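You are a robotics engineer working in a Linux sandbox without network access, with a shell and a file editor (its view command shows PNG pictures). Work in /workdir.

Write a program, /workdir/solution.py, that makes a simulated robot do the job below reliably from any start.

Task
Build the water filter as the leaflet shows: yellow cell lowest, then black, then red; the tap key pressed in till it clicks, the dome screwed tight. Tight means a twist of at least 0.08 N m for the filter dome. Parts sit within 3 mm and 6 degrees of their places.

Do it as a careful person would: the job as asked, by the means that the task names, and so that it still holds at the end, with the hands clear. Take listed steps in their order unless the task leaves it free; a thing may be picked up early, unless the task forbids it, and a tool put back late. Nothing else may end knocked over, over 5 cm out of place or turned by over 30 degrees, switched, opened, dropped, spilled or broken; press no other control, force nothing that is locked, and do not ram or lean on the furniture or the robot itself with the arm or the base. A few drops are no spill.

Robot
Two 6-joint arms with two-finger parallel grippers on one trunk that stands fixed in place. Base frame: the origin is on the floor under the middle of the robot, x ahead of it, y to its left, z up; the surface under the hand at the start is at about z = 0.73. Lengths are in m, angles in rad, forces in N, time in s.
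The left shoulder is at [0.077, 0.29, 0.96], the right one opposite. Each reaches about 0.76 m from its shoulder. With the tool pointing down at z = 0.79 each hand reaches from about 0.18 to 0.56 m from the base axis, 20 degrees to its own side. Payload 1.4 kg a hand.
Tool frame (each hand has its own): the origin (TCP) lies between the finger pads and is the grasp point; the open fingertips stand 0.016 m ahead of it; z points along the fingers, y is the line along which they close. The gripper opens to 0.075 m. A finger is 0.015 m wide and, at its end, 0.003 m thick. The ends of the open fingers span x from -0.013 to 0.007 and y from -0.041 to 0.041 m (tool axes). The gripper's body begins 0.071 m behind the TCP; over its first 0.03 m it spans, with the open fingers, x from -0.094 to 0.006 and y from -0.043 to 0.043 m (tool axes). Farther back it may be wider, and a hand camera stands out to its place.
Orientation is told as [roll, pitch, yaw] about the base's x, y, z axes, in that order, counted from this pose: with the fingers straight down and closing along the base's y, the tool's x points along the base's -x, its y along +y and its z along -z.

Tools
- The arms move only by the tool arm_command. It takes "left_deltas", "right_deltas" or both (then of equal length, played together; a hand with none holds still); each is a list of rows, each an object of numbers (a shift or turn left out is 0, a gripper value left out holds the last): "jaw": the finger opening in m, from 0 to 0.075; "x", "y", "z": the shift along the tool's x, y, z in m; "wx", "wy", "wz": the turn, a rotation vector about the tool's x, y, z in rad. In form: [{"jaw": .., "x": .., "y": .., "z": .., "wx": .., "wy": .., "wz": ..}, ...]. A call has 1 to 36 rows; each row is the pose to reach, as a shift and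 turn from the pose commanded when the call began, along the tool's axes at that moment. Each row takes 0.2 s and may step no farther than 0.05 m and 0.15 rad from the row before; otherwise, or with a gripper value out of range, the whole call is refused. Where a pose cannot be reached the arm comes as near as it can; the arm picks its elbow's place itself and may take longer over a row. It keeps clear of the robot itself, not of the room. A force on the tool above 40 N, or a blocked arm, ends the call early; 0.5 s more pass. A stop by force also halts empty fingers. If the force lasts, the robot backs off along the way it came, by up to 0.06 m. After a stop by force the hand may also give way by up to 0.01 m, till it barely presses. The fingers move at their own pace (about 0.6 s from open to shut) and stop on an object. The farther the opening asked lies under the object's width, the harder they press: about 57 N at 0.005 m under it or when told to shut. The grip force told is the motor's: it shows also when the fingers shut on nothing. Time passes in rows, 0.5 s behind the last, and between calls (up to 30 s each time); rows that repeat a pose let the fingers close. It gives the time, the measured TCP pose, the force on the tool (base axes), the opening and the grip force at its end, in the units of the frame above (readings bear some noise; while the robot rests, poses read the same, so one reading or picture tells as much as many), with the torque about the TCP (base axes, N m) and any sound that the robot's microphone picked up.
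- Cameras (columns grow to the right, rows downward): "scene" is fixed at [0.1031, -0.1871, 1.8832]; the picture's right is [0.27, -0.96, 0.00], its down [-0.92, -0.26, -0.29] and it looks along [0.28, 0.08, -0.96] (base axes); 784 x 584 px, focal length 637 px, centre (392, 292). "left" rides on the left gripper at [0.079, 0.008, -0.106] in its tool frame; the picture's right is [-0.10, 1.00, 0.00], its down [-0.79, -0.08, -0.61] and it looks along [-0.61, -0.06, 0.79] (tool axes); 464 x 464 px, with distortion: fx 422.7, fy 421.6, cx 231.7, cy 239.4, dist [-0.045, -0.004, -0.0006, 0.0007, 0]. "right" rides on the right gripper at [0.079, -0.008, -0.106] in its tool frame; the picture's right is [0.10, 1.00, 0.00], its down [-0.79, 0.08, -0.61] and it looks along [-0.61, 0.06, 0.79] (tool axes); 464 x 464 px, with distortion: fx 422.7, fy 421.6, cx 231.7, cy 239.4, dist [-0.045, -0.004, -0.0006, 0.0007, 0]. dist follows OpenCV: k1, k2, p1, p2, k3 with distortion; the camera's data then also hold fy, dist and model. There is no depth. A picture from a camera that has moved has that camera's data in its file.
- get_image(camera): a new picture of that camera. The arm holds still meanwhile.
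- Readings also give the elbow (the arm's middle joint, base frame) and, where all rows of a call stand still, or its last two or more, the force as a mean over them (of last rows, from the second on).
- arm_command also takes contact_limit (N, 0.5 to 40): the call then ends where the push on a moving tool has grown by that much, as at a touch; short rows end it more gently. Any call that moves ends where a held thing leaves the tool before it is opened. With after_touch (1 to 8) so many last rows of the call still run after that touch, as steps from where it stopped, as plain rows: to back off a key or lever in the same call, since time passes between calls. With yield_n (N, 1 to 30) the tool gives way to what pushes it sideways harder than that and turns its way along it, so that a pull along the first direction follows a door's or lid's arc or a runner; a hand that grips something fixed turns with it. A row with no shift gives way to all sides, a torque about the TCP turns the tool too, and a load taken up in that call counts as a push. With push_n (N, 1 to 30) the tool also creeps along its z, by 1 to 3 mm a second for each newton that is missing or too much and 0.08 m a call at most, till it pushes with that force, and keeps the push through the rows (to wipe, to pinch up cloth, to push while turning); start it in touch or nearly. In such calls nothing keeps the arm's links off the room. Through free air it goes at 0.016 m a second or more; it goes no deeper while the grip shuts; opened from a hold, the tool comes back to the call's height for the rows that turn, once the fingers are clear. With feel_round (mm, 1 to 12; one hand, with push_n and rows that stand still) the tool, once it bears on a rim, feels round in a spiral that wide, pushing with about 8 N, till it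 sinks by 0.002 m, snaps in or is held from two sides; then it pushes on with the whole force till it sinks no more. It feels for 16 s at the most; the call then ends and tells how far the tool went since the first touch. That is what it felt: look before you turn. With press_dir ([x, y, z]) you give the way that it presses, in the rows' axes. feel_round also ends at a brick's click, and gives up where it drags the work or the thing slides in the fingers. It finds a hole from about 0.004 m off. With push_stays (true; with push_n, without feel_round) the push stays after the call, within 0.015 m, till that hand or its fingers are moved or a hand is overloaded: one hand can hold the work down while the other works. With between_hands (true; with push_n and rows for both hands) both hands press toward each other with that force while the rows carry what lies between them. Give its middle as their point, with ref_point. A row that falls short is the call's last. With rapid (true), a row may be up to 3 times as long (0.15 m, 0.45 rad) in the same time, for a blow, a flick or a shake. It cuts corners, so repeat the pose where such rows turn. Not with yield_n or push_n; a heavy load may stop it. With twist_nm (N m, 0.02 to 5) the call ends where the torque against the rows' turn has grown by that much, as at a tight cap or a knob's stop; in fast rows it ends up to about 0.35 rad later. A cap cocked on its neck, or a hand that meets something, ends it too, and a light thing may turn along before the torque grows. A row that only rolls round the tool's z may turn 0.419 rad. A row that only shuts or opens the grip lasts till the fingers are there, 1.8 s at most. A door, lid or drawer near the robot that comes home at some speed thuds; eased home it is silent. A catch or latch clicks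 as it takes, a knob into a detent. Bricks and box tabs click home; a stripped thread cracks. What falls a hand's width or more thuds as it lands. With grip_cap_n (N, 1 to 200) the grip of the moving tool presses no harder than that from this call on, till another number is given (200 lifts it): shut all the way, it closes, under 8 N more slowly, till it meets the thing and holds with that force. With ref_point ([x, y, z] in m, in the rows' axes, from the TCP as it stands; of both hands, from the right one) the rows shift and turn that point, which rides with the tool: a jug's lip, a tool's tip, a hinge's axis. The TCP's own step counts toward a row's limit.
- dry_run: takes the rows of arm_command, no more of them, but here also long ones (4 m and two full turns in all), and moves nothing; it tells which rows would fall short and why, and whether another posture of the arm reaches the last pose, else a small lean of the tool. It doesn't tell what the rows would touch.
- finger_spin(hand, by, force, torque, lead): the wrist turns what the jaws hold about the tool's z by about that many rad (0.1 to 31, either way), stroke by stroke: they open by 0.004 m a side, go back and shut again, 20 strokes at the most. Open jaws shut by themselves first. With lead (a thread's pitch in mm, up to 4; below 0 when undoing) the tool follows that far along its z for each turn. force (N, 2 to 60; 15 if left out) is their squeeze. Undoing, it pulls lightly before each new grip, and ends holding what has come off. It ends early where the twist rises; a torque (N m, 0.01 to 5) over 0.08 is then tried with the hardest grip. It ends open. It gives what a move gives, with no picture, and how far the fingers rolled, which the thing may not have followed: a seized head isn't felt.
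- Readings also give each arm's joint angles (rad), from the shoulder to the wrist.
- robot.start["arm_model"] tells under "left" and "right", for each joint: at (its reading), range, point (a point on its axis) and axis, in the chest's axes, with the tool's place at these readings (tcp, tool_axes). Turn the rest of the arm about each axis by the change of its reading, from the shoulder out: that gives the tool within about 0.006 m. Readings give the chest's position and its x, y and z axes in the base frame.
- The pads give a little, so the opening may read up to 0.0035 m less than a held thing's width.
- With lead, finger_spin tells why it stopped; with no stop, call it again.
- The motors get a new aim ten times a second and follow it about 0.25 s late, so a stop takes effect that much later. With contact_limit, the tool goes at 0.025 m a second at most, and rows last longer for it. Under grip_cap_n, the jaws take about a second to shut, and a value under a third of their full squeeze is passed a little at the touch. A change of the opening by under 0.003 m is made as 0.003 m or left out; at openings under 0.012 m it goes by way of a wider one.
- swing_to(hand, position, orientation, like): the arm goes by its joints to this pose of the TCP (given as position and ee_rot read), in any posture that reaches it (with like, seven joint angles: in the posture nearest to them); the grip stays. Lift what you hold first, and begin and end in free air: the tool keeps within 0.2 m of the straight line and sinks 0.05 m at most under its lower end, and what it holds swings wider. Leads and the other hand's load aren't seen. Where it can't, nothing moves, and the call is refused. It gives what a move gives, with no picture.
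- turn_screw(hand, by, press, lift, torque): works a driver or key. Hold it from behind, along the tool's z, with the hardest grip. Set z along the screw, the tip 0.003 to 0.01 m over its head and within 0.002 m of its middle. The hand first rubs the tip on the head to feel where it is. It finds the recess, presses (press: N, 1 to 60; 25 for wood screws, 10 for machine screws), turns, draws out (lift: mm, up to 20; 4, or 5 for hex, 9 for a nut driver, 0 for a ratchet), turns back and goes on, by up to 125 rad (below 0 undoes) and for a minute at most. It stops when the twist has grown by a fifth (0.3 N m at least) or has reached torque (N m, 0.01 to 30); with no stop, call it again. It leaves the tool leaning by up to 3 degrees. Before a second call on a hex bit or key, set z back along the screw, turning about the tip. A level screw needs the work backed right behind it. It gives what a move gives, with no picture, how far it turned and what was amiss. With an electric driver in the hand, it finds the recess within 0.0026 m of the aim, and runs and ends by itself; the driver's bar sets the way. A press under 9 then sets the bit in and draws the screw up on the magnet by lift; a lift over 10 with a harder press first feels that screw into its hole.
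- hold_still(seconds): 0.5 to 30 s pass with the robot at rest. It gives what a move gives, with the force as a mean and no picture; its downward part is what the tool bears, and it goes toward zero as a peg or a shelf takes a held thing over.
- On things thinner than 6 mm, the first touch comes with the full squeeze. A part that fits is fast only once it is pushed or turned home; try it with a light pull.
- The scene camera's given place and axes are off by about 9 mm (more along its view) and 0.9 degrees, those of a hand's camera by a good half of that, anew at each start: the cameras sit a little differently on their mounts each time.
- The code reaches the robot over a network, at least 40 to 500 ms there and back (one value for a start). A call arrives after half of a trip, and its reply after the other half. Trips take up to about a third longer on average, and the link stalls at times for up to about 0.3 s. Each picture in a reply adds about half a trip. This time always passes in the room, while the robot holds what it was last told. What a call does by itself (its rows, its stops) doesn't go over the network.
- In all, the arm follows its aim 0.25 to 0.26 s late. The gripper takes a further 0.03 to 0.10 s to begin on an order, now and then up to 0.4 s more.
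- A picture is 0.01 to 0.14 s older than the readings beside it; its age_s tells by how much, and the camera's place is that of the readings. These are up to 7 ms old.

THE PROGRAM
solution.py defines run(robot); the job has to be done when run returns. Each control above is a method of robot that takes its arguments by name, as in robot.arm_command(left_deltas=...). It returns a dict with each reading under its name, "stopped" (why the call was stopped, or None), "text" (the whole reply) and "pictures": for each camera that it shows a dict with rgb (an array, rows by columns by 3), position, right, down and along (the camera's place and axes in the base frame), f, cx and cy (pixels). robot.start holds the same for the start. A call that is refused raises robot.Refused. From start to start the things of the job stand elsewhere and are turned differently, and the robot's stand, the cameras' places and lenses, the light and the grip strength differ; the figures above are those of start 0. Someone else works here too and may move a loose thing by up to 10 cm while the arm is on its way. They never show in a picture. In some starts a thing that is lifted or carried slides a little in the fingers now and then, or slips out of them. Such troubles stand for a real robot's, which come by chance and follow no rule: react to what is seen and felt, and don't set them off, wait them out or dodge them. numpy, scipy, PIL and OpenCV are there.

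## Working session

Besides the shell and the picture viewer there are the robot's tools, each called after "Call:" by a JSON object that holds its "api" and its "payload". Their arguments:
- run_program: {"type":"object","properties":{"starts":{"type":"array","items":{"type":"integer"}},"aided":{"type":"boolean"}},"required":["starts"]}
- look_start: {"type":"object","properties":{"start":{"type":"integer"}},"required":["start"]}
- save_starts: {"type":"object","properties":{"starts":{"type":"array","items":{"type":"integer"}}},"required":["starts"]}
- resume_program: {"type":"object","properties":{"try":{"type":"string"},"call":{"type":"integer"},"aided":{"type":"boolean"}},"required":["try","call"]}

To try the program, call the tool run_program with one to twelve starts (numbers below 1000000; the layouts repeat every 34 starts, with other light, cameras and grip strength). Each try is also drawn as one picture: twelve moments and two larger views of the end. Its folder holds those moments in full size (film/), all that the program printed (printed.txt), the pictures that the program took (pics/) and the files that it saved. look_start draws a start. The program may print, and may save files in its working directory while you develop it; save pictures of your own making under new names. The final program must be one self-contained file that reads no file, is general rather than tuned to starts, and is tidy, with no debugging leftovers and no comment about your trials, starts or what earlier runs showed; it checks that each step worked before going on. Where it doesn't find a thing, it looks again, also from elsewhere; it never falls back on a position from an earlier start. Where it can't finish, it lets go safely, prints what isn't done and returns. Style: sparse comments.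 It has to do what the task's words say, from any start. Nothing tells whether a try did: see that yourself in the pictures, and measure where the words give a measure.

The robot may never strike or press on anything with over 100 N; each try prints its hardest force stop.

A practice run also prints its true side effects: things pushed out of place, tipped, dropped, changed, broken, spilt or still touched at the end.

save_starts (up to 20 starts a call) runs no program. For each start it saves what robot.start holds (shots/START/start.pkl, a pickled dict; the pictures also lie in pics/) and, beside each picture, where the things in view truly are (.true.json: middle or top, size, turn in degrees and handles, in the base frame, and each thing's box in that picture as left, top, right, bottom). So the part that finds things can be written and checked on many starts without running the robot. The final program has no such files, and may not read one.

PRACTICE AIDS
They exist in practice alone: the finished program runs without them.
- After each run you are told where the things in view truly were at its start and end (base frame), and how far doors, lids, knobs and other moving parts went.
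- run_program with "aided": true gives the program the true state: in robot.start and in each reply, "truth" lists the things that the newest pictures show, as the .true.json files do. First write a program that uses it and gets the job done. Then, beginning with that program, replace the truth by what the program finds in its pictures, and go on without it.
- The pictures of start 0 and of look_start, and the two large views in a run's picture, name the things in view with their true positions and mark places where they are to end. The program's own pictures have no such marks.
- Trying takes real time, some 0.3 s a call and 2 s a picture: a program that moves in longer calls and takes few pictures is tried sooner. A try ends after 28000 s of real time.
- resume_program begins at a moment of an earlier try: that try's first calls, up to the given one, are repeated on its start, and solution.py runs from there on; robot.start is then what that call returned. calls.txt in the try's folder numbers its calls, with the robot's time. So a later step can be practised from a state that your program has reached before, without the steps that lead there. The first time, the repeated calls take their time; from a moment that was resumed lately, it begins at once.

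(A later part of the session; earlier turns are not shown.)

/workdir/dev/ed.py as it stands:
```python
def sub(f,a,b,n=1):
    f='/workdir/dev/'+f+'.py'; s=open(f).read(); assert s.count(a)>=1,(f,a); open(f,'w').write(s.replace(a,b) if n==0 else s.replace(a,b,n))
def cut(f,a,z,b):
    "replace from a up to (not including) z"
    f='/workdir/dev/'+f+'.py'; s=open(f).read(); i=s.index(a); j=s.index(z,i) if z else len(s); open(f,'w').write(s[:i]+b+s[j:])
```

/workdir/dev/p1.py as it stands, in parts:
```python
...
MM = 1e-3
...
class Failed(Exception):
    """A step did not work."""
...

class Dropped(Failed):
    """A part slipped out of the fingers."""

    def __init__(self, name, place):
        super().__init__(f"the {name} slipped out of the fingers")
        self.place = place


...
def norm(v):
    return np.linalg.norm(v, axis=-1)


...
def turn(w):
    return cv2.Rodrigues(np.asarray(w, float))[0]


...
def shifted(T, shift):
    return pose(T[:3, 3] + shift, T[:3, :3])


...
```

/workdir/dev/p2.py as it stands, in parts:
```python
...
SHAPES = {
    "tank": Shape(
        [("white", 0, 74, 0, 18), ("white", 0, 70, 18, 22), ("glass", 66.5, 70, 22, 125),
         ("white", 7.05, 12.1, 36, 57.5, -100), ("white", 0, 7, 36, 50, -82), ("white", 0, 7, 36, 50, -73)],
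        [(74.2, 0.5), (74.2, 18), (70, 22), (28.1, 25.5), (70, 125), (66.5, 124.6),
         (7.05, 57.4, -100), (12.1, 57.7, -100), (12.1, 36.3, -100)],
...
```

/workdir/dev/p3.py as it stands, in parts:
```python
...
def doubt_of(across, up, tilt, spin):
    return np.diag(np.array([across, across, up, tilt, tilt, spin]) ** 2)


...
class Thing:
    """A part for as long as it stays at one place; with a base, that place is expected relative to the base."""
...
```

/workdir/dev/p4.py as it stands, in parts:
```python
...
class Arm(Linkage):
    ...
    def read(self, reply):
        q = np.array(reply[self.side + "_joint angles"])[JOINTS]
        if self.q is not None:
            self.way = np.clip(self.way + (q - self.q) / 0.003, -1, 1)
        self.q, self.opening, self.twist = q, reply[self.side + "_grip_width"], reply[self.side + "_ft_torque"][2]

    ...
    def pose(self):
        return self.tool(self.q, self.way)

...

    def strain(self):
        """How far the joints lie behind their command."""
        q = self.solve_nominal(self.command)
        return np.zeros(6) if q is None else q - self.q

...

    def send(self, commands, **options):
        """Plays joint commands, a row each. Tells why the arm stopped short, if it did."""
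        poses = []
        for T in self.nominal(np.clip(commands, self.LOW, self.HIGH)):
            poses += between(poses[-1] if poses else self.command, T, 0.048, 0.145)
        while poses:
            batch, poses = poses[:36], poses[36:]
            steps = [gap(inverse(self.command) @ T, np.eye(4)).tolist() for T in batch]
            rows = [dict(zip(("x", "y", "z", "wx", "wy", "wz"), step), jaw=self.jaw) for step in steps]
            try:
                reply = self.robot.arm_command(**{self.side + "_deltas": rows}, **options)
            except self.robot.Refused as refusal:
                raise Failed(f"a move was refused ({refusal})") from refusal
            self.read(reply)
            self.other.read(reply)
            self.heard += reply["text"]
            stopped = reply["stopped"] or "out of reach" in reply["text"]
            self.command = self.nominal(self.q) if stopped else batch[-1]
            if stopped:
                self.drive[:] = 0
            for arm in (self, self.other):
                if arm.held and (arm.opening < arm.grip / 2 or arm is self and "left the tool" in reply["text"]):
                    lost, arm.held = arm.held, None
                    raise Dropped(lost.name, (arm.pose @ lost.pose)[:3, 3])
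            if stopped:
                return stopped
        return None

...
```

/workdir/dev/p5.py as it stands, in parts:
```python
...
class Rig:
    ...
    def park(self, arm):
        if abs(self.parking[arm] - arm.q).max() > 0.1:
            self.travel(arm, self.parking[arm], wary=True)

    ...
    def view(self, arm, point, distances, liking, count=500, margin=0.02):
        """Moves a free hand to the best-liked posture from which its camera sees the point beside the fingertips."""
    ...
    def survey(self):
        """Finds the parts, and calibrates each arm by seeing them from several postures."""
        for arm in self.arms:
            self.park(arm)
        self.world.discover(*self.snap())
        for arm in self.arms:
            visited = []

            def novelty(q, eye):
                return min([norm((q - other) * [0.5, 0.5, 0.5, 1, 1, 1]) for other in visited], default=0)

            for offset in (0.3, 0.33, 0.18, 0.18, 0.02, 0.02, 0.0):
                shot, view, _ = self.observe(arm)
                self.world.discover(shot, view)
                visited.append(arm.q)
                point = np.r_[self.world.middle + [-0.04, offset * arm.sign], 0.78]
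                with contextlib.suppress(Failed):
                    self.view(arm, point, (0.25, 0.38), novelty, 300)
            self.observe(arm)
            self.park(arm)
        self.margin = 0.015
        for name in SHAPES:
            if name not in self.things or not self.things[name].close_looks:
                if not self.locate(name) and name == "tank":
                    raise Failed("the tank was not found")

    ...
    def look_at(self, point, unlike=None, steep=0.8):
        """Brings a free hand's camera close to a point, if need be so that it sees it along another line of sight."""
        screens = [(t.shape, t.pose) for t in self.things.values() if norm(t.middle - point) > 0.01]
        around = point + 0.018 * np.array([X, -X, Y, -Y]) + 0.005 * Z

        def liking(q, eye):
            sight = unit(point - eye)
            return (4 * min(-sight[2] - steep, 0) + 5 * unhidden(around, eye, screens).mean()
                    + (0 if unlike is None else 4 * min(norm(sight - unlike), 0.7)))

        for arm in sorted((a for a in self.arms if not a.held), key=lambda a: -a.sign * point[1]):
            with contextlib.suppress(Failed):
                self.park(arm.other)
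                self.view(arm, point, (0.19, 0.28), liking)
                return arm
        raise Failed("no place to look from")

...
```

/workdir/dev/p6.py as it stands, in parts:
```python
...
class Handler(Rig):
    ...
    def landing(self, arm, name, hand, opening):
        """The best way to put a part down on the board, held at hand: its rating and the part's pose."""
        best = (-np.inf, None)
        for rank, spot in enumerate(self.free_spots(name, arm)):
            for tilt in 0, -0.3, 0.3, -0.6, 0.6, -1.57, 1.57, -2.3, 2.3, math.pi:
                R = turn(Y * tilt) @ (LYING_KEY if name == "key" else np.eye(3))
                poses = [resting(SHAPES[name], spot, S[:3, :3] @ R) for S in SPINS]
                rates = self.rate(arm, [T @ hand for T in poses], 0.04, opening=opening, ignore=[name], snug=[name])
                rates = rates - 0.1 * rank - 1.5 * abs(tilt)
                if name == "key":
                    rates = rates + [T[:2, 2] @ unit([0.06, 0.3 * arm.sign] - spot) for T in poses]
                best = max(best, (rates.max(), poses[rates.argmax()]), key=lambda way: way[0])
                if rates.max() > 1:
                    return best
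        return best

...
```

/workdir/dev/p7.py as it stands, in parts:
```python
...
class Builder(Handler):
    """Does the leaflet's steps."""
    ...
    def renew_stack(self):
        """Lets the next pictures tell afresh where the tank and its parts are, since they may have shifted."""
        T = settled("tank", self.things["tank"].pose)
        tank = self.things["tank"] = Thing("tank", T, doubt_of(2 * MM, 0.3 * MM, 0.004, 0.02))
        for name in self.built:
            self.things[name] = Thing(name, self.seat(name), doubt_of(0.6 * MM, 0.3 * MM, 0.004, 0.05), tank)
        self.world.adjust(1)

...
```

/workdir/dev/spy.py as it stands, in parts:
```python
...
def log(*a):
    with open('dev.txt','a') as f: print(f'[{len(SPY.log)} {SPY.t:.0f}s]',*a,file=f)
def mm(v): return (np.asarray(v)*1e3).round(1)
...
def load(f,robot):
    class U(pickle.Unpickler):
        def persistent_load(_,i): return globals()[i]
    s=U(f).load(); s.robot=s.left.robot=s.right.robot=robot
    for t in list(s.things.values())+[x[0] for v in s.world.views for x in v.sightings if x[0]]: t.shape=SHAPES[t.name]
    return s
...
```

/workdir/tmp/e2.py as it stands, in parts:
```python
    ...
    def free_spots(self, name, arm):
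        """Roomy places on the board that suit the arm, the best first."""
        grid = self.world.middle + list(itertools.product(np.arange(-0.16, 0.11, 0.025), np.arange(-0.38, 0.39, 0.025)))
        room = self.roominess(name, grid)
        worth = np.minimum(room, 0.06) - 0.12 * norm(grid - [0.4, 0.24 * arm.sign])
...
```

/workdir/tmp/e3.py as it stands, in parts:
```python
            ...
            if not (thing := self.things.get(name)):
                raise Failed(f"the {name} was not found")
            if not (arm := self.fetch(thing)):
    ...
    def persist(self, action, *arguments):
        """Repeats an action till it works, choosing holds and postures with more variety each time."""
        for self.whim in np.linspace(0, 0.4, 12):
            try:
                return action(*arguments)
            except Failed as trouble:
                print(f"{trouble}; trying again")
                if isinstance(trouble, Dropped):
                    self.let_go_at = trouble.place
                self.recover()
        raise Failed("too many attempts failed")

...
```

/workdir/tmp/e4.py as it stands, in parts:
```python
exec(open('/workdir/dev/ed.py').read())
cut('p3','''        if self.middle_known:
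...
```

```bash
cd /workdir; cat dev/spy.py; cat dev/x7.py; cat dev/x8.py; cat dev/ed.py; cat dev/sumry.py; cat dev/build.py
```

```text
# ======== development only
import pickle, time, traceback
np.set_printoptions(precision=4, suppress=True, linewidth=170)
SHORT={'filter tank':'tank','tap key':'key','mineral stone case':'case','filter deck':'deck','cartridge sleeve':'sleeve','sand cell':'yellow','charcoal cell':'black','resin cell':'red','filter dome':'dome','tank ring':'ring','tank lid':'lid','teak board':'board'}
class Spy:
    def __init__(s,r): s.r=r; s.start=r.start; s.Refused=r.Refused; s.log=[]; s.tag=''; s.truth={}; s.fits=[]; s.t=0; s.eat(r.start)
    def eat(s,o): s.truth.update({SHORT[t['name']]:t for t in o.get('truth',[]) if t['name'] in SHORT}); s.t=o.get('t',s.t)
    def __getattr__(s,n):
        def f(**k):
            o=getattr(s.r,n)(**k); s.log.append(dict(o,call=n,tag=s.tag,args=k)); s.eat(o)
            if o.get('stopped'): log('   [stop]',o['stopped'])
            for l in o.get('text','').split('\n'):
                if 'sound' in l or 'heard' in l or 'out of reach' in l: log('   [txt]',l)
            return o
        return f
SPY=None
def log(*a):
    with open('dev.txt','a') as f: print(f'[{len(SPY.log)} {SPY.t:.0f}s]',*a,file=f)
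def mm(v): return (np.asarray(v)*1e3).round(1)
_init=Shot.__init__
def _i(self,*a): _init(self,*a); self.index=len(SPY.log)-1
Shot.__init__=_i
_find=Shot.find
def _f(self,shape,*a,**k):
    m=_find(self,shape,*a,**k)
    if m.pose is not None and m.shown>.1: SPY.fits.append((self.index,next((n for n,s in SHAPES.items() if s is shape),None),inverse(self.camera)@m.pose,m.edges,m.colour,m.shown,self.camera,np.packbits(self.masked>0)))
    return m
Shot.find=_f
def spied(f):
    def run(robot):
        global SPY
        SPY=Spy(robot)
        try: f(SPY)
        except Exception: log(traceback.format_exc()[-900:])
        finally: pickle.dump((robot.start,SPY.log),open('log.pkl','wb')); pickle.dump(SPY.fits,open('fits.pkl','wb')); pickle.dump(FOLLOW,open('follow.pkl','wb')); print('cpu',round(time.process_time()))
    return run
FOLLOW=[]
_fo=Arm.follow
def _follow(self,postures,push=np.zeros(6),**k):
    q0=self.q.copy(); r=_fo(self,postures,push,**k)
    FOLLOW.append(dict(side=self.side,q0=q0,P=np.array(postures),q=self.q.copy(),drive=self.drive.copy(),push=np.array(push),held=self.held and self.held.name,stop=r,strain=self.strain(),i=len(SPY.log)-1)); return r
Arm.follow=_follow
def rel(a,b): return mm(gap(a,b))
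def wrap(cls,name,after=None,before=None):
    f=getattr(cls,name)
    def g(self,*a,**k):
        c=before(self,*a,**k) if before else None
        try: r=f(self,*a,**k)
        except Failed as e:
            if not getattr(e,'told',0): e.told=1; log('  FAIL in',name,':',e,'@',[x.name+':%d'%x.lineno for x in traceback.extract_tb(e.__traceback__) if x.name!='g'][:4])
            raise
        if after: after(self,r,c,*a,**k)
        return r
    setattr(cls,name,g)
def tru(n):
    t=SPY.truth; return (mm(np.array(t[n]['centre'])-t['tank']['centre']-[.019,0,0]).round().astype(int).tolist(),t[n]['tilt'],t[n]['yaw']) if n in t else None
def save(s,n):
    r=s.robot; s.first_shot=s.robot=s.left.robot=s.right.robot=None; import copyreg,io
    class P(pickle.Pickler):
        def persistent_id(_,o): return o.__name__ if isinstance(o,type) and globals().get(o.__name__) is o and o.__name__ in('Builder','Arm','World','Thing','View','Shape') else None
    with open(f'state_{n}.pkl','wb') as f: P(f).dump(s)
    s.robot=s.left.robot=s.right.robot=r
def load(f,robot):
    class U(pickle.Unpickler):
        def persistent_load(_,i): return globals()[i]
    s=U(f).load(); s.robot=s.left.robot=s.right.robot=robot
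    for t in list(s.things.values())+[x[0] for v in s.world.views for x in v.sightings if x[0]]: t.shape=SHAPES[t.name]
    return s
def _tag(s,n): SPY.tag=n; log('==',n); save(s,n)
wrap(Builder,'do_step',before=_tag)
wrap(Builder,'fit')
wrap(Builder,'survey',lambda s,r,c:log('survey missing',[n for n in SHAPES if n not in s.things or not s.things[n].close_looks]))
wrap(Builder,'inspect',lambda s,r,c,n,p:log(' inspect',n,p.round(3),r,r and ('tilt %.0f'%math.degrees(tilt_of(s.things[n].pose)),mm(s.things[n].middle-s.things['tank'].pose[:3,3]-.0625*Z)),tru(n)))
wrap(Builder,'pick',lambda s,r,c,t,a,h,S:log(' pick',t.name,a.side,'awk %.2f w %.1f/%.1f'%(h.awkward/.6,a.grip*1e3,a.opening*1e3),rel(a.held.pose,inverse(h.hand))[[0,2,4]]))
wrap(Builder,'gauge',lambda s,r,c,a,*cs:(r==0 or a.held.assumed is not c[0] and r<2 or norm(gap(a.held.pose,c[1])[:3])>.0015) and log('  gauge',r,'SLID' if a.held.assumed is not c[0] and r<2 else '',rel(a.held.pose,c[1])),before=lambda s,a,*cs:(a.held.assumed,a.held.pose))
wrap(Builder,'stroke',lambda s,r,c,a,h,sp,p:log('  stroke',a.side,r,'F %.1f was proud %.1f'%(p,s.proud('dome')*1e3),s.twists[c:],[SPY.truth[n]['yaw'] for n in('dome','deck','tank')],SPY.truth['dome']['centre'][2]),before=lambda s,*a:len(s.twists))
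wrap(Builder,'tighten',lambda s,r,c:log(' tightened proud %.1f'%(s.proud('dome')*1e3),tru('dome')))
wrap(Builder,'enter',lambda s,r,c,a,m,d,ra,l,t:log(' enter lean',l,'depth',mm(d),'short',mm(r),rel(a.pose@a.held.pose,m)[[0,1,3,4]]))
wrap(Builder,'press_key',lambda s,r,c,a,S:log(' press',r,rel(a.pose@a.held.pose,s.seat('key')@S),FOLLOW[-2]['push'][2]))
wrap(Builder,'check',lambda s,r,c,n,cs:log(' check',n,r,n in s.things and rel(s.things[n].pose,s.seat(n))[:5],'true',tru(n)))
wrap(Builder,'put_down',lambda s,r,c,a:log(' put down',c,s.things[c].middle.round(3),'tilt %.2f'%tilt_of(s.things[c].pose)),before=lambda s,a:a.held.name)
wrap(Builder,'shove',lambda s,r,c,t:log(' shoved',t.name,c,tru(t.name)),before=lambda s,t:tru(t.name))
wrap(Builder,'hand_over',lambda s,r,c,g,h:log(' handed over w %.1f'%(g.other.grip*1e3),rel(g.other.held.pose,inverse(h.hand))))
_run=run
run=spied(_run)

# ======== stress: each part is let fall once on its way
import os
RNG=np.random.default_rng()
PLAN={}
_sg=Spy.__getattr__
def _sg2(s,n):
    f=_sg(s,n)
    def g(**k):
        if n=='arm_command' and s.__dict__.get('open_from'):
            i,w=s.open_from; s.open_from=None
            for side in('left','right'):
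                for r in k.get(side+'_deltas',[])[i:]: r['jaw']=w
        return f(**k)
    return g
Spy.__getattr__=_sg2
_fo2=Arm.follow
def _follow2(self,postures,push=np.zeros(6),**k):
    if self.held and self.held.name in PLAN and not np.any(push):
        n=self.held.name
        cum=np.cumsum(norm(np.diff(self.nominal(np.array([self.q,*postures]))[:,:3,3],axis=0)))
        if cum[-1]>PLAN[n]:
            d=PLAN.pop(n); i=int((cum>d).argmax()); SPY.open_from=(i,min(self.grip+.012,WIDE)); self.held=None
            _fo2(self,(list(postures)+[postures[-1]]*2)[:i+3]); self.set_jaw(0,4); SPY.get_image(camera='scene')
            log('  FORCED DROP',n,'hand z %.0f'%((self.pose[2,3]-BOARD)*1e3),'lies',tru(n))
            raise Dropped(n,self.pose[:3,3])
        PLAN[n]-=cum[-1]
    return _fo2(self,postures,push,**k)
Arm.follow=_follow2
_ds=Builder.do_step
def _ds2(s,n):
    PLAN.clear()
    if n in STRESS: PLAN[n]=RNG.uniform(.03,.24)
    t=SPY.t
    try: _ds(s,n)
    except Failed as e:
        log('  STEP FAILED',n,tru(n))
        if n in('deck','sleeve','ring'): raise
Builder.do_step=_ds2
STRESS=["key","case","sleeve","yellow","red","dome"]
run=spied(run)
def sub(f,a,b,n=1):
    f='/workdir/dev/'+f+'.py'; s=open(f).read(); assert s.count(a)>=1,(f,a); open(f,'w').write(s.replace(a,b) if n==0 else s.replace(a,b,n))
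def cut(f,a,z,b):
    "replace from a up to (not including) z"
    f='/workdir/dev/'+f+'.py'; s=open(f).read(); i=s.index(a); j=s.index(z,i) if z else len(s); open(f,'w').write(s[:i]+b+s[j:])
# sumry.py RUNNO: per start, troubles from dev.txt and the true end state
import sys,glob,pickle,re,numpy as np
SHORT={'filter tank':'tank','tap key':'key','mineral stone case':'case','filter deck':'deck','cartridge sleeve':'sleeve','sand cell':'yellow','charcoal cell':'black','resin cell':'red','filter dome':'dome','tank ring':'ring','tank lid':'lid'}
W=dict(key=(-100,0,0),case=(0,0,-17),deck=(0,0,68),sleeve=(0,0,62),yellow=(0,0,44),black=(0,0,64),red=(0,0,84),dome=(0,0,103),ring=(0,0,110),lid=(0,0,164))
for d in sorted(glob.glob(f'/workdir/runs/{sys.argv[1]}_start*'),key=lambda d:int(d.split('start')[1])):
    try: s,L=pickle.load(open(d+'/log.pkl','rb'))
    except Exception as e: print(d,'no log'); continue
    T={}; t0=None; rel={}
    for l in [s]+L:
        now={SHORT[t['name']]:t for t in l.get('truth',[]) if t['name'] in SHORT}; T.update(now); t0=t0 or T.get('tank')
        if 'tank' in T:
            a=np.radians(T['tank']['yaw']+90); R=np.array([[np.cos(a),np.sin(a),0],[-np.sin(a),np.cos(a),0],[0,0,1]])
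            for n,t in now.items():
                if 'tank' in now or n not in rel or norm_(t)!=rel[n][2] if (norm_:=lambda t:tuple(t['centre'])) else 0: rel[n]=(R@(np.array(t['centre'])-T['tank']['centre'])*1e3-[19,0,0],t['tilt'],norm_(t))
    bad=[(n,(rel[n][0]-w).round().tolist(),rel[n][1]) for n,w in W.items() if n in rel and (np.linalg.norm(rel[n][0]-w)>3.1 or min(rel[n][1],180-rel[n][1] if n in('yellow','black','red') else 99)>4)]
    txt=open(d+'/dev.txt').read().split('\n'); step=''
    print('##',d.split('/')[-1],'calls',len(L),'tank moved',T and ((np.array(T['tank']['centre'])-t0['centre'])*1e3).round()[:2],T and T['tank']['yaw']-t0['yaw'],'key yaw',T and T['key']['yaw'],'OFF' if bad else 'ok',bad[:3] or '')
    n=0
    for l in txt:
        if '==' in l: step=l.split('== ')[-1]
        if re.search(r'FAIL|Error|Traceback|SLID|put down|enter lean -?0\.|\[stop\]|missing \[.+\]|crack|thud|out of reach',l) and n<int(sys.argv[2] if len(sys.argv)>2 else 8): n+=1; print('  ',step,re.sub(r'\s+',' ',l)[:150])
import sys,glob
s=''.join(open(f).read() for f in sorted(glob.glob('/workdir/dev/p[0-9].py')))
if len(sys.argv)>1: s+=open('/workdir/dev/spy.py').read()+open(f'/workdir/dev/{sys.argv[1]}.py').read()
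compile(s,'solution.py','exec'); open('/workdir/solution.py','w').write(s.rstrip()+'\n'); print(s.count('\n'),'lines')
```

```bash
cd /workdir; python - <<'E'
exec(open('/workdir/dev/ed.py').read())
sub('p1','''class Dropped(Failed):''','''class Missing(Failed):
    """A part was not found anywhere."""

    def __init__(self, name):
        super().__init__(f"the {name} was not found")


class Dropped(Failed):''')
sub('p5','raise Failed("the tank was not found")','raise Missing(name)')
sub('p7','raise Failed(f"the {name} was not found")','raise Missing(name)')
sub('p7','''        for self.whim in np.linspace(0, 0.4, 12):
            try:
                return action(*arguments)
            except Failed as trouble:
                print''','''        searches = 0
        for self.whim in np.linspace(0, 0.4, 12):
            try:
                return action(*arguments)
            except Failed as trouble:
                if (searches := searches + isinstance(trouble, Missing)) == 3:
                    raise
                print''')
sub('p5','''        for arm in sorted((a for a in self.arms if not a.held), key=lambda a: -a.sign * point[1]):
            with contextlib.suppress(Failed):
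                self.park(arm.other)
                self.view(arm, point, (0.19, 0.28), liking)
''','''        free = sorted((arm for arm in self.arms if not arm.held), key=lambda arm: -arm.sign * point[1])
        for distances, arm in itertools.product(((0.19, 0.28), (0.28, 0.42)), free):
            with contextlib.suppress(Failed):
                self.park(arm.other)
                self.view(arm, point, distances, liking)
''')
sub('p6','''        best = (-np.inf, None)
        for rank, spot in enumerate(self.free_spots(name, arm)):
            for tilt in 0, -0.3, 0.3, -0.6, 0.6, -1.57, 1.57, -2.3, 2.3, math.pi:
''','''        best, tipping = (-np.inf, None), math.atan2(SHAPES[name].radius, 0.6 * SHAPES[name].height)
        tilts = [tilt for tilt in (0, -0.3, 0.3, -0.6, 0.6, -1.57, 1.57, -2.3, 2.3, math.pi) if not tipping < abs(tilt) < 1]
        for rank, spot in enumerate(self.free_spots(name, arm)):
            for tilt in tilts:
''')
s=open('dev/p4.py').read(); i=s.index('    def strain(self):'); j=s.index('    def send(self')
open('dev/p4.py','w').write(s[:i]+s[j:])
sub('spy','strain=self.strain(),','')
E
grep -n "wrench\|strain" dev/p*.py; python - <<'E'
import math
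for n,r,h in (('key',.015,.04),('sleeve',.0246,.065),('case',.0273,.047),('dome',.029,.0576)): print(n,math.atan2(r,.6*h))
E
cat > dev/x9.py <<'E'

# ======== stress: the belief about the tank is shifted, as if someone had moved the tank
RNG=np.random.default_rng()
WHEN=dict(zip(RNG.choice(['key','case','deck','sleeve','yellow','red','dome','ring','lid'],3,replace=False),RNG.integers(0,2,3)))
def _shift(s,n):
    a=RNG.uniform(0,6.28); d=np.array([math.cos(a),math.sin(a),0])*RNG.uniform(.03,.09)
    T=shifted(s.things['tank'].pose,d)@pose(R=turn(Z*RNG.uniform(-.2,.2)))
    s.things['tank']=Thing('tank',T,doubt_of(2*MM,.3*MM,.004,.02))
    for m in s.built: s.things[m]=Thing(m,pose(np.r_[T[:2,3],s.things[m].pose[2,3]],T[:3,:3]),doubt_of(2*MM,.3*MM,.004,.02))
    s.renew_stack(); log('  FORCED SHIFT',n,mm(d))
_fit=Builder.fit
def _fit2(s,n):
    if WHEN.get(n)==0: del WHEN[n]; _shift(s,n)
    return _fit(s,n)
Builder.fit=_fit2
_ins=Builder.insert
def _ins2(s,a):
    n=a.held.name
    if WHEN.get(n)==1: del WHEN[n]; _shift(s,n)
    return _ins(s,a)
Builder.insert=_ins2
E
python dev/build.py x7
```

```text
key 0.5585993153435624
sleeve 0.5627372227610834
case 0.7691833683930461
dome 0.6981438709315375
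2163 lines
```

```bash
cd /workdir; python - <<'E'
exec(open('/workdir/dev/ed.py').read())
cut('p6','        best, tipping =','        for rank, spot','''        best = (-np.inf, None)
        leans = (0, -0.3, 0.3) if name == "sleeve" else (0, -0.3, 0.3, -0.6, 0.6)
''')
sub('p6','for tilt in tilts:','for tilt in *leans, -1.57, 1.57, -2.3, 2.3, math.pi:')
E
python dev/build.py x7; ls runs | sed 's/_.*//' | uniq -c | tr '\n' ' '; grep -h "not where it was" runs/01[1-8]*/printed.txt | sort | uniq -c; ls runs/015_start*/ -d | head -2; ls runs/015_start1 2>/dev/null; df -h /workdir | tail -1
```

```text
2163 lines
      1 003       3 004       4 005       1 006       1 007       2 008       3 009       3 010       8 011       4 012       4 013       6 014      12 015       6 017       6 018       6 the black is not where it was; trying again
      3 the case is not where it was; trying again
      2 the deck is not where it was; trying again
      2 the dome is not where it was; trying again
      1 the key is not where it was; trying again
      9 the sleeve is not where it was; trying again
     31 the tank is not where it was; trying again
runs/015_start1/
runs/015_start10/
calls.txt
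dev.txt
film
film.png
fits.pkl
follow.pkl
log.pkl
pics
printed.txt
solution.py
state_black.pkl
state_case.pkl
state_deck.pkl
state_dome.pkl
state_key.pkl
state_lid.pkl
state_red.pkl
state_ring.pkl
state_sleeve.pkl
state_yellow.pkl
/dev/vda        252G   11G   71G  14% /
```

```bash
cd /workdir; grep -c "not where it was" runs/01[1-8]*/printed.txt | grep -v ":0"; python - <<'E'
import glob,pickle,numpy as np,os
# moves by the other person: a thing whose true place changed between sightings while no hand was near it
for d in sorted(glob.glob('runs/01[1-5]_start*')):
    try: s,L=pickle.load(open(d+'/log.pkl','rb'))
    except Exception: continue
    last={t['name']:(np.array(t['centre']),0) for t in s.get('truth',[]) if 'centre' in t}
    H=np.array([[l['left_position'],l['right_position']] if 'left_position' in l else np.full((2,3),9.) for l in L])
    out=[]
    for i,l in enumerate(L):
        for t in l.get('truth',[]):
            if 'centre' not in t: continue
            c=np.array(t['centre'])
            if t['name'] in last:
                p,j=last[t['name']]
                if np.linalg.norm(c-p)>.015:
                    near=np.linalg.norm(H[j:i+1]-p,axis=-1).min()
                    if near>.045 and abs(c[2]-p[2])<.004: out.append((t['name'],i,l['tag'],round(np.linalg.norm(c-p)*1e3),round(near*1e3)))
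            last[t['name']]=(c,i)
    if out: print(d,out[:4])
E
```

```text
runs/011_start26/printed.txt:1
runs/012_start0/printed.txt:8
runs/012_start18/printed.txt:8
runs/012_start4/printed.txt:8
runs/012_start9/printed.txt:7
runs/013_start0/printed.txt:1
runs/013_start4/printed.txt:1
runs/013_start9/printed.txt:5
runs/014_start5/printed.txt:1
runs/014_start8/printed.txt:1
runs/015_start17/printed.txt:1
runs/015_start29/printed.txt:1
runs/015_start8/printed.txt:1
runs/017_start46/printed.txt:1
runs/017_start48/printed.txt:4
runs/017_start57/printed.txt:4
runs/018_start40/printed.txt:1
runs/011_start0 [('cartridge sleeve', 84, 'key', 92, 95)]
runs/011_start26 [('mineral stone case', 76, 'case', 47, 72), ('mineral stone case', 77, 'case', 15, 85), ('filter deck', 293, 'dome', 44, 49), ('mineral stone case', 312, 'dome', 41, 131)]
runs/012_start18 [('filter deck', 221, 'deck', 53, 68)]
runs/012_start4 [('filter deck', 116, 'deck', 55, 54), ('filter deck', 117, 'deck', 29, 77)]
runs/013_start0 [('filter deck', 100, 'deck', 45, 54), ('filter deck', 102, 'deck', 22, 141)]
runs/013_start18 [('tank lid', 190, 'yellow', 50, 141)]
runs/014_start8 [('mineral stone case', 81, 'case', 73, 68)]
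runs/015_start8 [('charcoal cell', 164, 'black', 53, 52)]
```

```bash
cd /workdir; ls -d runs/01[458]_* | sed 's/runs.//' | tr '\n' ' '
cp -r dev tmp/dev_bak_1525
```

```text
014_start0 014_start15 014_start16 014_start5 014_start6 014_start8 015_start1 015_start10 015_start11 015_start13 015_start17 015_start2 015_start27 015_start29 015_start30 015_start7 015_start8 015_start9 018_start40 018_start48 018_start57 018_start60 018_start65 018_start71 
```

Call:
{"api": "run_program", "payload": {"starts": [105,106,114,116,120,121,122,123,124,126,127,128], "aided": true}}

```text
start 105: the program ran to its end; ended at 819 s after 416 calls; force stops 0; side effects: none; picture: runs/019_start105/film.png
truly, at the start (base frame, m): mineral stone case middle [0.52, 0.14, 0.765], turned -90.0 degrees; filter deck middle [0.336, 0.205, 0.755], turned 82.0 degrees; cartridge sleeve middle [0.566, 0.245, 0.774], turned 75.0 degrees; sand cell middle [0.552, -0.368, 0.752], turned 95.0 degrees; charcoal cell middle [0.555, -0.185, 0.752], turned 149.0 degrees; resin cell middle [0.612, -0.308, 0.752], turned 95.0 degrees; tank ring middle [0.418, 0.414, 0.784], turned 72.0 degrees; tank lid middle [0.332, -0.393, 0.761], turned -133.0 degrees; tap key middle [0.548, -0.259, 0.752], turned 86.0 degrees; filter dome middle [0.308, -0.117, 0.771], turned -113.0 degrees; filter tank middle [0.461, 0.0, 0.804], turned -90.0 degrees; teak board middle [0.46, 0.0, 0.742], turned -90.0 degrees; red checked towel middle [0.424, -0.737, 0.751], its own corners [[0.417, -0.645, 0.731], [0.355, -0.778, 0.731], [0.431, -0.826, 0.741], [0.454, -0.665, 0.731]], 25% lying open; wooden tray middle [-0.02, -0.615, 0.741], turned 0.0 degrees
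truly, at the end (base frame, m): filter deck middle [0.481, 0.001, 0.872], turned 41.0 degrees; tank ring middle [0.48, 0.0, 0.914], turned 29.0 degrees; tank lid middle [0.481, -0.001, 0.968], turned -63.0 degrees; tap key middle [0.38, 0.0, 0.804], turned 90.0 degrees; filter dome middle [0.481, 0.001, 0.907], turned 145.0 degrees
the black did not come to lie well in the fingers; trying again
the lid slipped out of the fingers; trying again
cpu 116

start 106: the program ran to its end; ended at 736 s after 380 calls; force stops 0; side effects: none; picture: runs/019_start106/film.png
truly, at the start (base frame, m): mineral stone case middle [0.647, 0.216, 0.765], turned 102.0 degrees; filter deck middle [0.403, 0.282, 0.755], turned -32.0 degrees; cartridge sleeve middle [0.555, 0.178, 0.774], turned -93.0 degrees; sand cell middle [0.579, -0.36, 0.752], turned 97.0 degrees; charcoal cell middle [0.336, 0.09, 0.752], turned -169.0 degrees; resin cell middle [0.63, -0.197, 0.752], turned 22.0 degrees; tank ring middle [0.608, 0.411, 0.784], turned -109.0 degrees; tank lid middle [0.472, -0.323, 0.761], turned -93.0 degrees; tap key middle [0.557, -0.198, 0.752], turned 14.0 degrees; filter dome middle [0.397, -0.125, 0.771], turned -164.0 degrees; filter tank middle [0.511, 0.05, 0.804], turned -90.0 degrees; teak board middle [0.51, 0.05, 0.742], turned -90.0 degrees; wooden tray middle [0.03, -0.565, 0.741], turned 0.0 degrees; red checked towel middle [0.474, -0.687, 0.751], its own corners [[0.467, -0.595, 0.731], [0.405, -0.728, 0.731], [0.48, -0.776, 0.741], [0.504, -0.615, 0.731]], 25% lying open
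truly, at the end (base frame, m): filter deck middle [0.532, 0.05, 0.872], turned -79.0 degrees; tank ring middle [0.531, 0.05, 0.914], turned -138.0 degrees; tank lid middle [0.529, 0.05, 0.968], turned -65.0 degrees; tap key middle [0.431, 0.05, 0.804], turned 89.0 degrees; filter dome middle [0.532, 0.05, 0.907], turned -179.0 degrees
cpu 104

start 114: the program ran to its end; ended at 815 s after 414 calls; force stops 0; side effects: none; picture: runs/019_start114/film.png
truly, at the start (base frame, m): mineral stone case middle [0.57, 0.196, 0.765], turned -21.0 degrees; filter deck middle [0.385, 0.225, 0.755], turned -90.0 degrees; cartridge sleeve middle [0.564, 0.275, 0.774], turned -171.0 degrees; sand cell middle [0.541, -0.362, 0.752], turned 48.0 degrees; charcoal cell middle [0.598, -0.14, 0.752], turned -80.0 degrees; resin cell middle [0.329, 0.046, 0.752], turned -153.0 degrees; tank ring middle [0.409, 0.436, 0.784], turned -23.0 degrees; tank lid middle [0.393, -0.362, 0.761], turned -69.0 degrees; tap key middle [0.348, -0.183, 0.752], turned 34.0 degrees; filter dome middle [0.308, -0.088, 0.771], turned -64.0 degrees; filter tank middle [0.461, 0.05, 0.804], turned -90.0 degrees; teak board middle [0.46, 0.05, 0.742], turned -90.0 degrees
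truly, at the end (base frame, m): mineral stone case middle [0.48, 0.049, 0.787], turned 8.0 degrees; filter deck middle [0.481, 0.049, 0.872], turned -133.0 degrees; tank ring middle [0.481, 0.049, 0.914], turned -82.0 degrees; tank lid middle [0.48, 0.049, 0.968], turned -9.0 degrees; tap key middle [0.38, 0.049, 0.804], turned 89.0 degrees; filter dome middle [0.481, 0.049, 0.907], turned -134.0 degrees; filter tank middle [0.461, 0.049, 0.804], turned -90.0 degrees; teak board middle [0.46, 0.05, 0.742], turned -90.0 degrees
the key slipped out of the fingers; trying again
the case slipped out of the fingers; trying again
cpu 161

start 116: the program did not end by itself; ended at 405 s after 217 calls; force stops 0; side effects: none; picture: runs/019_start116/film.png
truly, at the start (base frame, m): mineral stone case middle [0.499, 0.295, 0.765], turned 114.0 degrees; filter deck middle [0.332, 0.285, 0.755], turned 11.0 degrees; cartridge sleeve middle [0.544, 0.375, 0.774], turned -78.0 degrees; sand cell middle [0.479, -0.127, 0.752], turned 158.0 degrees; charcoal cell middle [0.416, -0.054, 0.752], turned -134.0 degrees; resin cell middle [0.374, -0.313, 0.752], turned 37.0 degrees; tank ring middle [0.42, 0.473, 0.784], turned -2.0 degrees; tank lid middle [0.314, -0.19, 0.761], turned 89.0 degrees; tap key middle [0.511, -0.257, 0.752], turned 139.0 degrees; filter dome middle [0.252, 0.041, 0.771], turned 57.0 degrees; filter tank middle [0.411, 0.1, 0.804], turned -90.0 degrees; red checked towel middle [0.374, -0.637, 0.751], its own corners [[0.367, -0.545, 0.731], [0.305, -0.678, 0.731], [0.38, -0.726, 0.741], [0.404, -0.565, 0.731]], 25% lying open; teak board middle [0.41, 0.1, 0.742], turned -90.0 degrees
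truly, at the end (base frame, m): filter deck middle [0.429, 0.1, 0.872], turned 11.0 degrees; cartridge sleeve middle [0.429, 0.1, 0.866], turned -121.0 degrees; resin cell middle [0.429, 0.101, 0.888], turned 80.0 degrees; tank ring middle [0.42, 0.473, 0.784], turned -2.0 degrees; tank lid middle [0.314, -0.19, 0.761], turned 89.0 degrees; tap key middle [0.33, 0.1, 0.804], turned 92.0 degrees; filter dome middle [0.252, 0.041, 0.771], turned 57.0 degrees; filter tank middle [0.411, 0.1, 0.804], turned -90.0 degrees; teak board middle [0.41, 0.1, 0.742], turned -90.0 degrees; red checked towel middle [0.374, -0.637, 0.751], its own corners [[0.367, -0.545, 0.731], [0.305, -0.678, 0.731], [0.38, -0.726, 0.741], [0.404, -0.565, 0.731]], 25% lying open
the dome is not where it was; trying again
the dome is not where it was; trying again

start 120: the program ran to its end; ended at 769 s after 394 calls; force stops 0; side effects: none; picture: runs/019_start120/film.png
truly, at the start (base frame, m): mineral stone case middle [0.485, -0.152, 0.765], turned 136.0 degrees; filter deck middle [0.439, 0.208, 0.755], turned -8.0 degrees; cartridge sleeve middle [0.65, 0.147, 0.774], turned 78.0 degrees; sand cell middle [0.373, -0.206, 0.752], turned 98.0 degrees; charcoal cell middle [0.386, -0.306, 0.752], turned -125.0 degrees; resin cell middle [0.577, -0.133, 0.752], turned 118.0 degrees; tank ring middle [0.469, 0.406, 0.784], turned -115.0 degrees; tank lid middle [0.51, -0.394, 0.761], turned 166.0 degrees; tap key middle [0.342, 0.067, 0.752], turned -26.0 degrees; filter dome middle [0.335, -0.086, 0.771], turned -113.0 degrees; filter tank middle [0.511, 0.0, 0.804], turned -90.0 degrees; teak board middle [0.51, 0.0, 0.742], turned -90.0 degrees; wooden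 tray middle [0.03, -0.615, 0.741], turned 0.0 degrees; red checked towel middle [0.474, -0.737, 0.751], its own corners [[0.467, -0.645, 0.731], [0.405, -0.778, 0.731], [0.481, -0.826, 0.741], [0.504, -0.665, 0.731]], 25% lying open
truly, at the end (base frame, m): mineral stone case middle [0.53, 0.0, 0.787], turned 153.0 degrees; filter deck middle [0.53, 0.001, 0.872], turned -112.0 degrees; tank ring middle [0.528, 0.0, 0.914], turned -140.0 degrees; tank lid middle [0.528, 0.001, 0.968], turned -150.0 degrees; tap key middle [0.43, 0.0, 0.804], turned 91.0 degrees; filter dome middle [0.53, 0.001, 0.907], turned 170.0 degrees; wooden tray middle [0.03, -0.615, 0.741], turned 0.0 degrees
cpu 102

start 121: the program ran to its end; ended at 774 s after 395 calls; force stops 0; side effects: none; picture: runs/019_start121/film.png
truly, at the start (base frame, m): mineral stone case middle [0.581, 0.361, 0.765], turned 108.0 degrees; filter deck middle [0.42, 0.241, 0.755], turned -113.0 degrees; cartridge sleeve middle [0.654, 0.292, 0.774], turned -92.0 degrees; sand cell middle [0.398, -0.058, 0.752], turned -107.0 degrees; charcoal cell middle [0.584, -0.372, 0.752], turned -141.0 degrees; resin cell middle [0.569, -0.315, 0.752], turned 10.0 degrees; tank ring middle [0.417, 0.441, 0.784], turned 13.0 degrees; tank lid middle [0.43, -0.304, 0.761], turned 76.0 degrees; tap key middle [0.35, 0.067, 0.752], turned 79.0 degrees; filter dome middle [0.473, -0.109, 0.771], turned -15.0 degrees; red checked towel middle [0.474, -0.687, 0.751], its own corners [[0.467, -0.595, 0.731], [0.405, -0.728, 0.731], [0.48, -0.776, 0.741], [0.504, -0.615, 0.731]], 25% lying open; wooden tray middle [0.03, -0.565, 0.741], turned 0.0 degrees; filter tank middle [0.511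, 0.05, 0.804], turned -90.0 degrees; teak board middle [0.51, 0.05, 0.742], turned -90.0 degrees
truly, at the end (base frame, m): filter deck middle [0.53, 0.051, 0.872], turned -173.0 degrees; tank ring middle [0.529, 0.05, 0.914], turned -28.0 degrees; tank lid middle [0.53, 0.052, 0.968], turned 106.0 degrees; tap key middle [0.43, 0.05, 0.804], turned 90.0 degrees; filter dome middle [0.53, 0.051, 0.907], turned -76.0 degrees
cpu 130

start 122: the program ran to its end; ended at 744 s after 396 calls; force stops 0; side effects: none; picture: runs/019_start122/film.png
truly, at the start (base frame, m): mineral stone case middle [0.543, 0.378, 0.765], turned -166.0 degrees; filter deck middle [0.385, 0.175, 0.755], turned -90.0 degrees; cartridge sleeve middle [0.603, 0.206, 0.774], turned 94.0 degrees; sand cell middle [0.369, -0.244, 0.752], turned 77.0 degrees; charcoal cell middle [0.324, -0.176, 0.752], turned 164.0 degrees; resin cell middle [0.563, -0.139, 0.752], turned -20.0 degrees; tank ring middle [0.394, 0.413, 0.784], turned -153.0 degrees; tank lid middle [0.345, -0.394, 0.761], turned -84.0 degrees; tap key middle [0.528, -0.318, 0.752], turned 137.0 degrees; filter dome middle [0.593, -0.247, 0.771], turned -163.0 degrees; filter tank middle [0.461, 0.0, 0.804], turned -90.0 degrees; teak board middle [0.46, 0.0, 0.742], turned -90.0 degrees; red checked towel middle [0.424, -0.737, 0.751], its own corners [[0.417, -0.645, 0.731], [0.355, -0.778, 0.731], [0.431, -0.826, 0.741], [0.454, -0.665, 0.731]], 25% lying open
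truly, at the end (base frame, m): mineral stone case middle [0.479, 0.001, 0.787], turned 150.0 degrees; filter deck middle [0.48, 0.001, 0.872], turned -134.0 degrees; tank ring middle [0.479, 0.001, 0.914], turned 148.0 degrees; tank lid middle [0.478, 0.001, 0.968], turned 5.0 degrees; tap key middle [0.38, 0.0, 0.804], turned 92.0 degrees; filter dome middle [0.48, 0.001, 0.907], turned 139.0 degrees
cpu 152

start 123: the program ran to its end; ended at 679 s after 377 calls; force stops 0; side effects: none; picture: runs/019_start123/film.png
truly, at the start (base frame, m): mineral stone case middle [0.52, 0.14, 0.765], turned -90.0 degrees; filter deck middle [0.402, 0.194, 0.755], turned -90.0 degrees; cartridge sleeve middle [0.574, 0.205, 0.774], turned 87.0 degrees; sand cell middle [0.565, -0.374, 0.752], turned -67.0 degrees; charcoal cell middle [0.604, -0.141, 0.752], turned 14.0 degrees; resin cell middle [0.302, -0.017, 0.752], turned -140.0 degrees; tank ring middle [0.492, 0.371, 0.784], turned 85.0 degrees; tank lid middle [0.403, -0.345, 0.761], turned -136.0 degrees; tap key middle [0.398, -0.209, 0.752], turned 97.0 degrees; filter dome middle [0.318, -0.089, 0.771], turned 5.0 degrees; filter tank middle [0.461, 0.0, 0.804], turned -90.0 degrees; teak board middle [0.46, 0.0, 0.742], turned -90.0 degrees
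truly, at the end (base frame, m): filter deck middle [0.482, 0.0, 0.872], turned -118.0 degrees; tank ring middle [0.482, -0.002, 0.914], turned 40.0 degrees; tank lid middle [0.482, -0.002, 0.968], turned -105.0 degrees; tap key middle [0.38, 0.0, 0.804], turned 91.0 degrees; filter dome middle [0.482, 0.0, 0.907], turned -68.0 degrees
cpu 99

start 124: the program ran to its end; ended at 687 s after 376 calls; force stops 0; side effects: none; picture: runs/019_start124/film.png
truly, at the start (base frame, m): mineral stone case middle [0.393, -0.153, 0.765], turned 86.0 degrees; filter deck middle [0.385, 0.175, 0.755], turned -90.0 degrees; cartridge sleeve middle [0.603, 0.274, 0.774], turned 28.0 degrees; sand cell middle [0.556, -0.33, 0.752], turned 46.0 degrees; charcoal cell middle [0.29, -0.149, 0.752], turned 121.0 degrees; resin cell middle [0.576, -0.231, 0.752], turned 171.0 degrees; tank ring middle [0.424, 0.377, 0.784], turned -128.0 degrees; tank lid middle [0.346, -0.396, 0.761], turned -122.0 degrees; tap key middle [0.601, 0.133, 0.752], turned 122.0 degrees; filter dome middle [0.536, -0.415, 0.771], turned -140.0 degrees; filter tank middle [0.461, 0.0, 0.804], turned -90.0 degrees; teak board middle [0.46, 0.0, 0.742], turned -90.0 degrees; red checked towel middle [0.424, -0.737, 0.751], its own corners [[0.417, -0.645, 0.731], [0.355, -0.778, 0.731], [0.43, -0.826, 0.741], [0.454, -0.665, 0.731]], 25% lying open; wooden tray middle [-0.02, -0.615, 0.741], turned 0.0 degrees
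truly, at the end (base frame, m): filter deck middle [0.481, 0.001, 0.872], turned -119.0 degrees; tank ring middle [0.48, 0.0, 0.914], turned -169.0 degrees; tank lid middle [0.481, 0.0, 0.968], turned -76.0 degrees; tap key middle [0.38, 0.0, 0.804], turned 89.0 degrees; filter dome middle [0.481, 0.001, 0.907], turned -153.0 degrees; red checked towel middle [0.424, -0.737, 0.751], its own corners [[0.417, -0.645, 0.731], [0.355, -0.778, 0.731], [0.43, -0.826, 0.741], [0.454, -0.665, 0.731]], 25% lying open
cpu 105

start 126: the program ran to its end; ended at 848 s after 415 calls; force stops 0; side effects: none; picture: runs/019_start126/film.png
truly, at the start (base frame, m): mineral stone case middle [0.587, 0.157, 0.765], turned 100.0 degrees; filter deck middle [0.385, 0.175, 0.755], turned -90.0 degrees; cartridge sleeve middle [0.582, 0.321, 0.774], turned 61.0 degrees; sand cell middle [0.518, -0.269, 0.752], turned -113.0 degrees; charcoal cell middle [0.311, -0.046, 0.752], turned 49.0 degrees; resin cell middle [0.325, -0.182, 0.752], turned 89.0 degrees; tank ring middle [0.414, 0.393, 0.784], turned -118.0 degrees; tank lid middle [0.381, -0.334, 0.761], turned 77.0 degrees; tap key middle [0.443, -0.123, 0.752], turned 78.0 degrees; filter dome middle [0.508, -0.195, 0.771], turned -167.0 degrees; filter tank middle [0.461, 0.0, 0.804], turned -90.0 degrees; teak board middle [0.46, 0.0, 0.742], turned -90.0 degrees; red checked towel middle [0.424, -0.737, 0.751], its own corners [[0.417, -0.645, 0.731], [0.355, -0.778, 0.731], [0.43, -0.826, 0.741], [0.454, -0.665, 0.731]], 25% lying open
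truly, at the end (base frame, m): filter deck middle [0.481, 0.001, 0.872], turned -84.0 degrees; tank ring middle [0.48, 0.0, 0.914], turned -161.0 degrees; tank lid middle [0.48, 0.001, 0.968], turned 106.0 degrees; tap key middle [0.38, 0.0, 0.804], turned 90.0 degrees; filter dome middle [0.481, 0.001, 0.907], turned 147.0 degrees
the case slipped out of the fingers; trying again
the deck slipped out of the fingers; trying again
cpu 119

start 127: the program ran to its end; ended at 746 s after 382 calls; force stops 0; side effects: none; picture: runs/019_start127/film.png
truly, at the start (base frame, m): mineral stone case middle [0.464, 0.171, 0.765], turned -54.0 degrees; filter deck middle [0.335, 0.175, 0.755], turned -90.0 degrees; cartridge sleeve middle [0.558, 0.226, 0.774], turned 40.0 degrees; sand cell middle [0.467, -0.273, 0.752], turned -114.0 degrees; charcoal cell middle [0.538, -0.176, 0.752], turned 97.0 degrees; resin cell middle [0.502, -0.413, 0.752], turned 160.0 degrees; tank ring middle [0.433, 0.374, 0.784], turned -43.0 degrees; tank lid middle [0.31, -0.364, 0.761], turned -126.0 degrees; tap key middle [0.251, -0.041, 0.752], turned 3.0 degrees; filter dome middle [0.385, -0.185, 0.771], turned 35.0 degrees; filter tank middle [0.411, 0.0, 0.804], turned -90.0 degrees; teak board middle [0.41, 0.0, 0.742], turned -90.0 degrees; red checked towel middle [0.374, -0.737, 0.751], its own corners [[0.367, -0.645, 0.731], [0.305, -0.778, 0.731], [0.38, -0.826, 0.741], [0.404, -0.665, 0.731]], 25% lying open; filter leaflet middle [0.691, -0.31, 0.863], turned -90.0 degrees
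truly, at the end (base frame, m): filter deck middle [0.429, 0.001, 0.872], turned -120.0 degrees; tank ring middle [0.429, 0.0, 0.914], turned -86.0 degrees; tank lid middle [0.429, -0.001, 0.968], turned -21.0 degrees; tap key middle [0.33, 0.0, 0.804], turned 90.0 degrees; filter dome middle [0.429, 0.001, 0.907], turned 7.0 degrees; red checked towel middle [0.374, -0.737, 0.751], its own corners [[0.367, -0.645, 0.731], [0.305, -0.778, 0.731], [0.38, -0.826, 0.741], [0.404, -0.665, 0.731]], 25% lying open
cpu 113

start 128: the program ran to its end; ended at 692 s after 382 calls; force stops 0; side effects: none; picture: runs/019_start128/film.png
truly, at the start (base frame, m): mineral stone case middle [0.525, 0.428, 0.765], turned -138.0 degrees; filter deck middle [0.385, 0.225, 0.755], turned -90.0 degrees; cartridge sleeve middle [0.609, 0.112, 0.774], turned -172.0 degrees; sand cell middle [0.314, -0.046, 0.752], turned -39.0 degrees; charcoal cell middle [0.505, -0.276, 0.752], turned 31.0 degrees; resin cell middle [0.577, -0.217, 0.752], turned -107.0 degrees; tank ring middle [0.372, 0.413, 0.784], turned 33.0 degrees; tank lid middle [0.365, -0.353, 0.761], turned -79.0 degrees; tap key middle [0.605, 0.208, 0.752], turned 159.0 degrees; filter dome middle [0.419, -0.122, 0.771], turned 147.0 degrees; filter tank middle [0.461, 0.05, 0.804], turned -90.0 degrees; red checked towel middle [0.424, -0.687, 0.751], its own corners [[0.417, -0.595, 0.731], [0.355, -0.728, 0.731], [0.431, -0.776, 0.741], [0.454, -0.615, 0.731]], 25% lying open; teak board middle [0.46, 0.05, 0.742], turned -90.0 degrees
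truly, at the end (base frame, m): mineral stone case middle [0.48, 0.05, 0.787], turned 176.0 degrees; filter deck middle [0.48, 0.05, 0.872], turned -130.0 degrees; tank ring middle [0.478, 0.05, 0.914], turned -27.0 degrees; tank lid middle [0.478, 0.05, 0.968], turned 7.0 degrees; tap key middle [0.38, 0.05, 0.804], turned 90.0 degrees; filter dome middle [0.48, 0.05, 0.907], turned 95.0 degrees; filter tank middle [0.461, 0.05, 0.804], turned -90.0 degrees; teak board middle [0.46, 0.05, 0.742], turned -90.0 degrees
cpu 111
```

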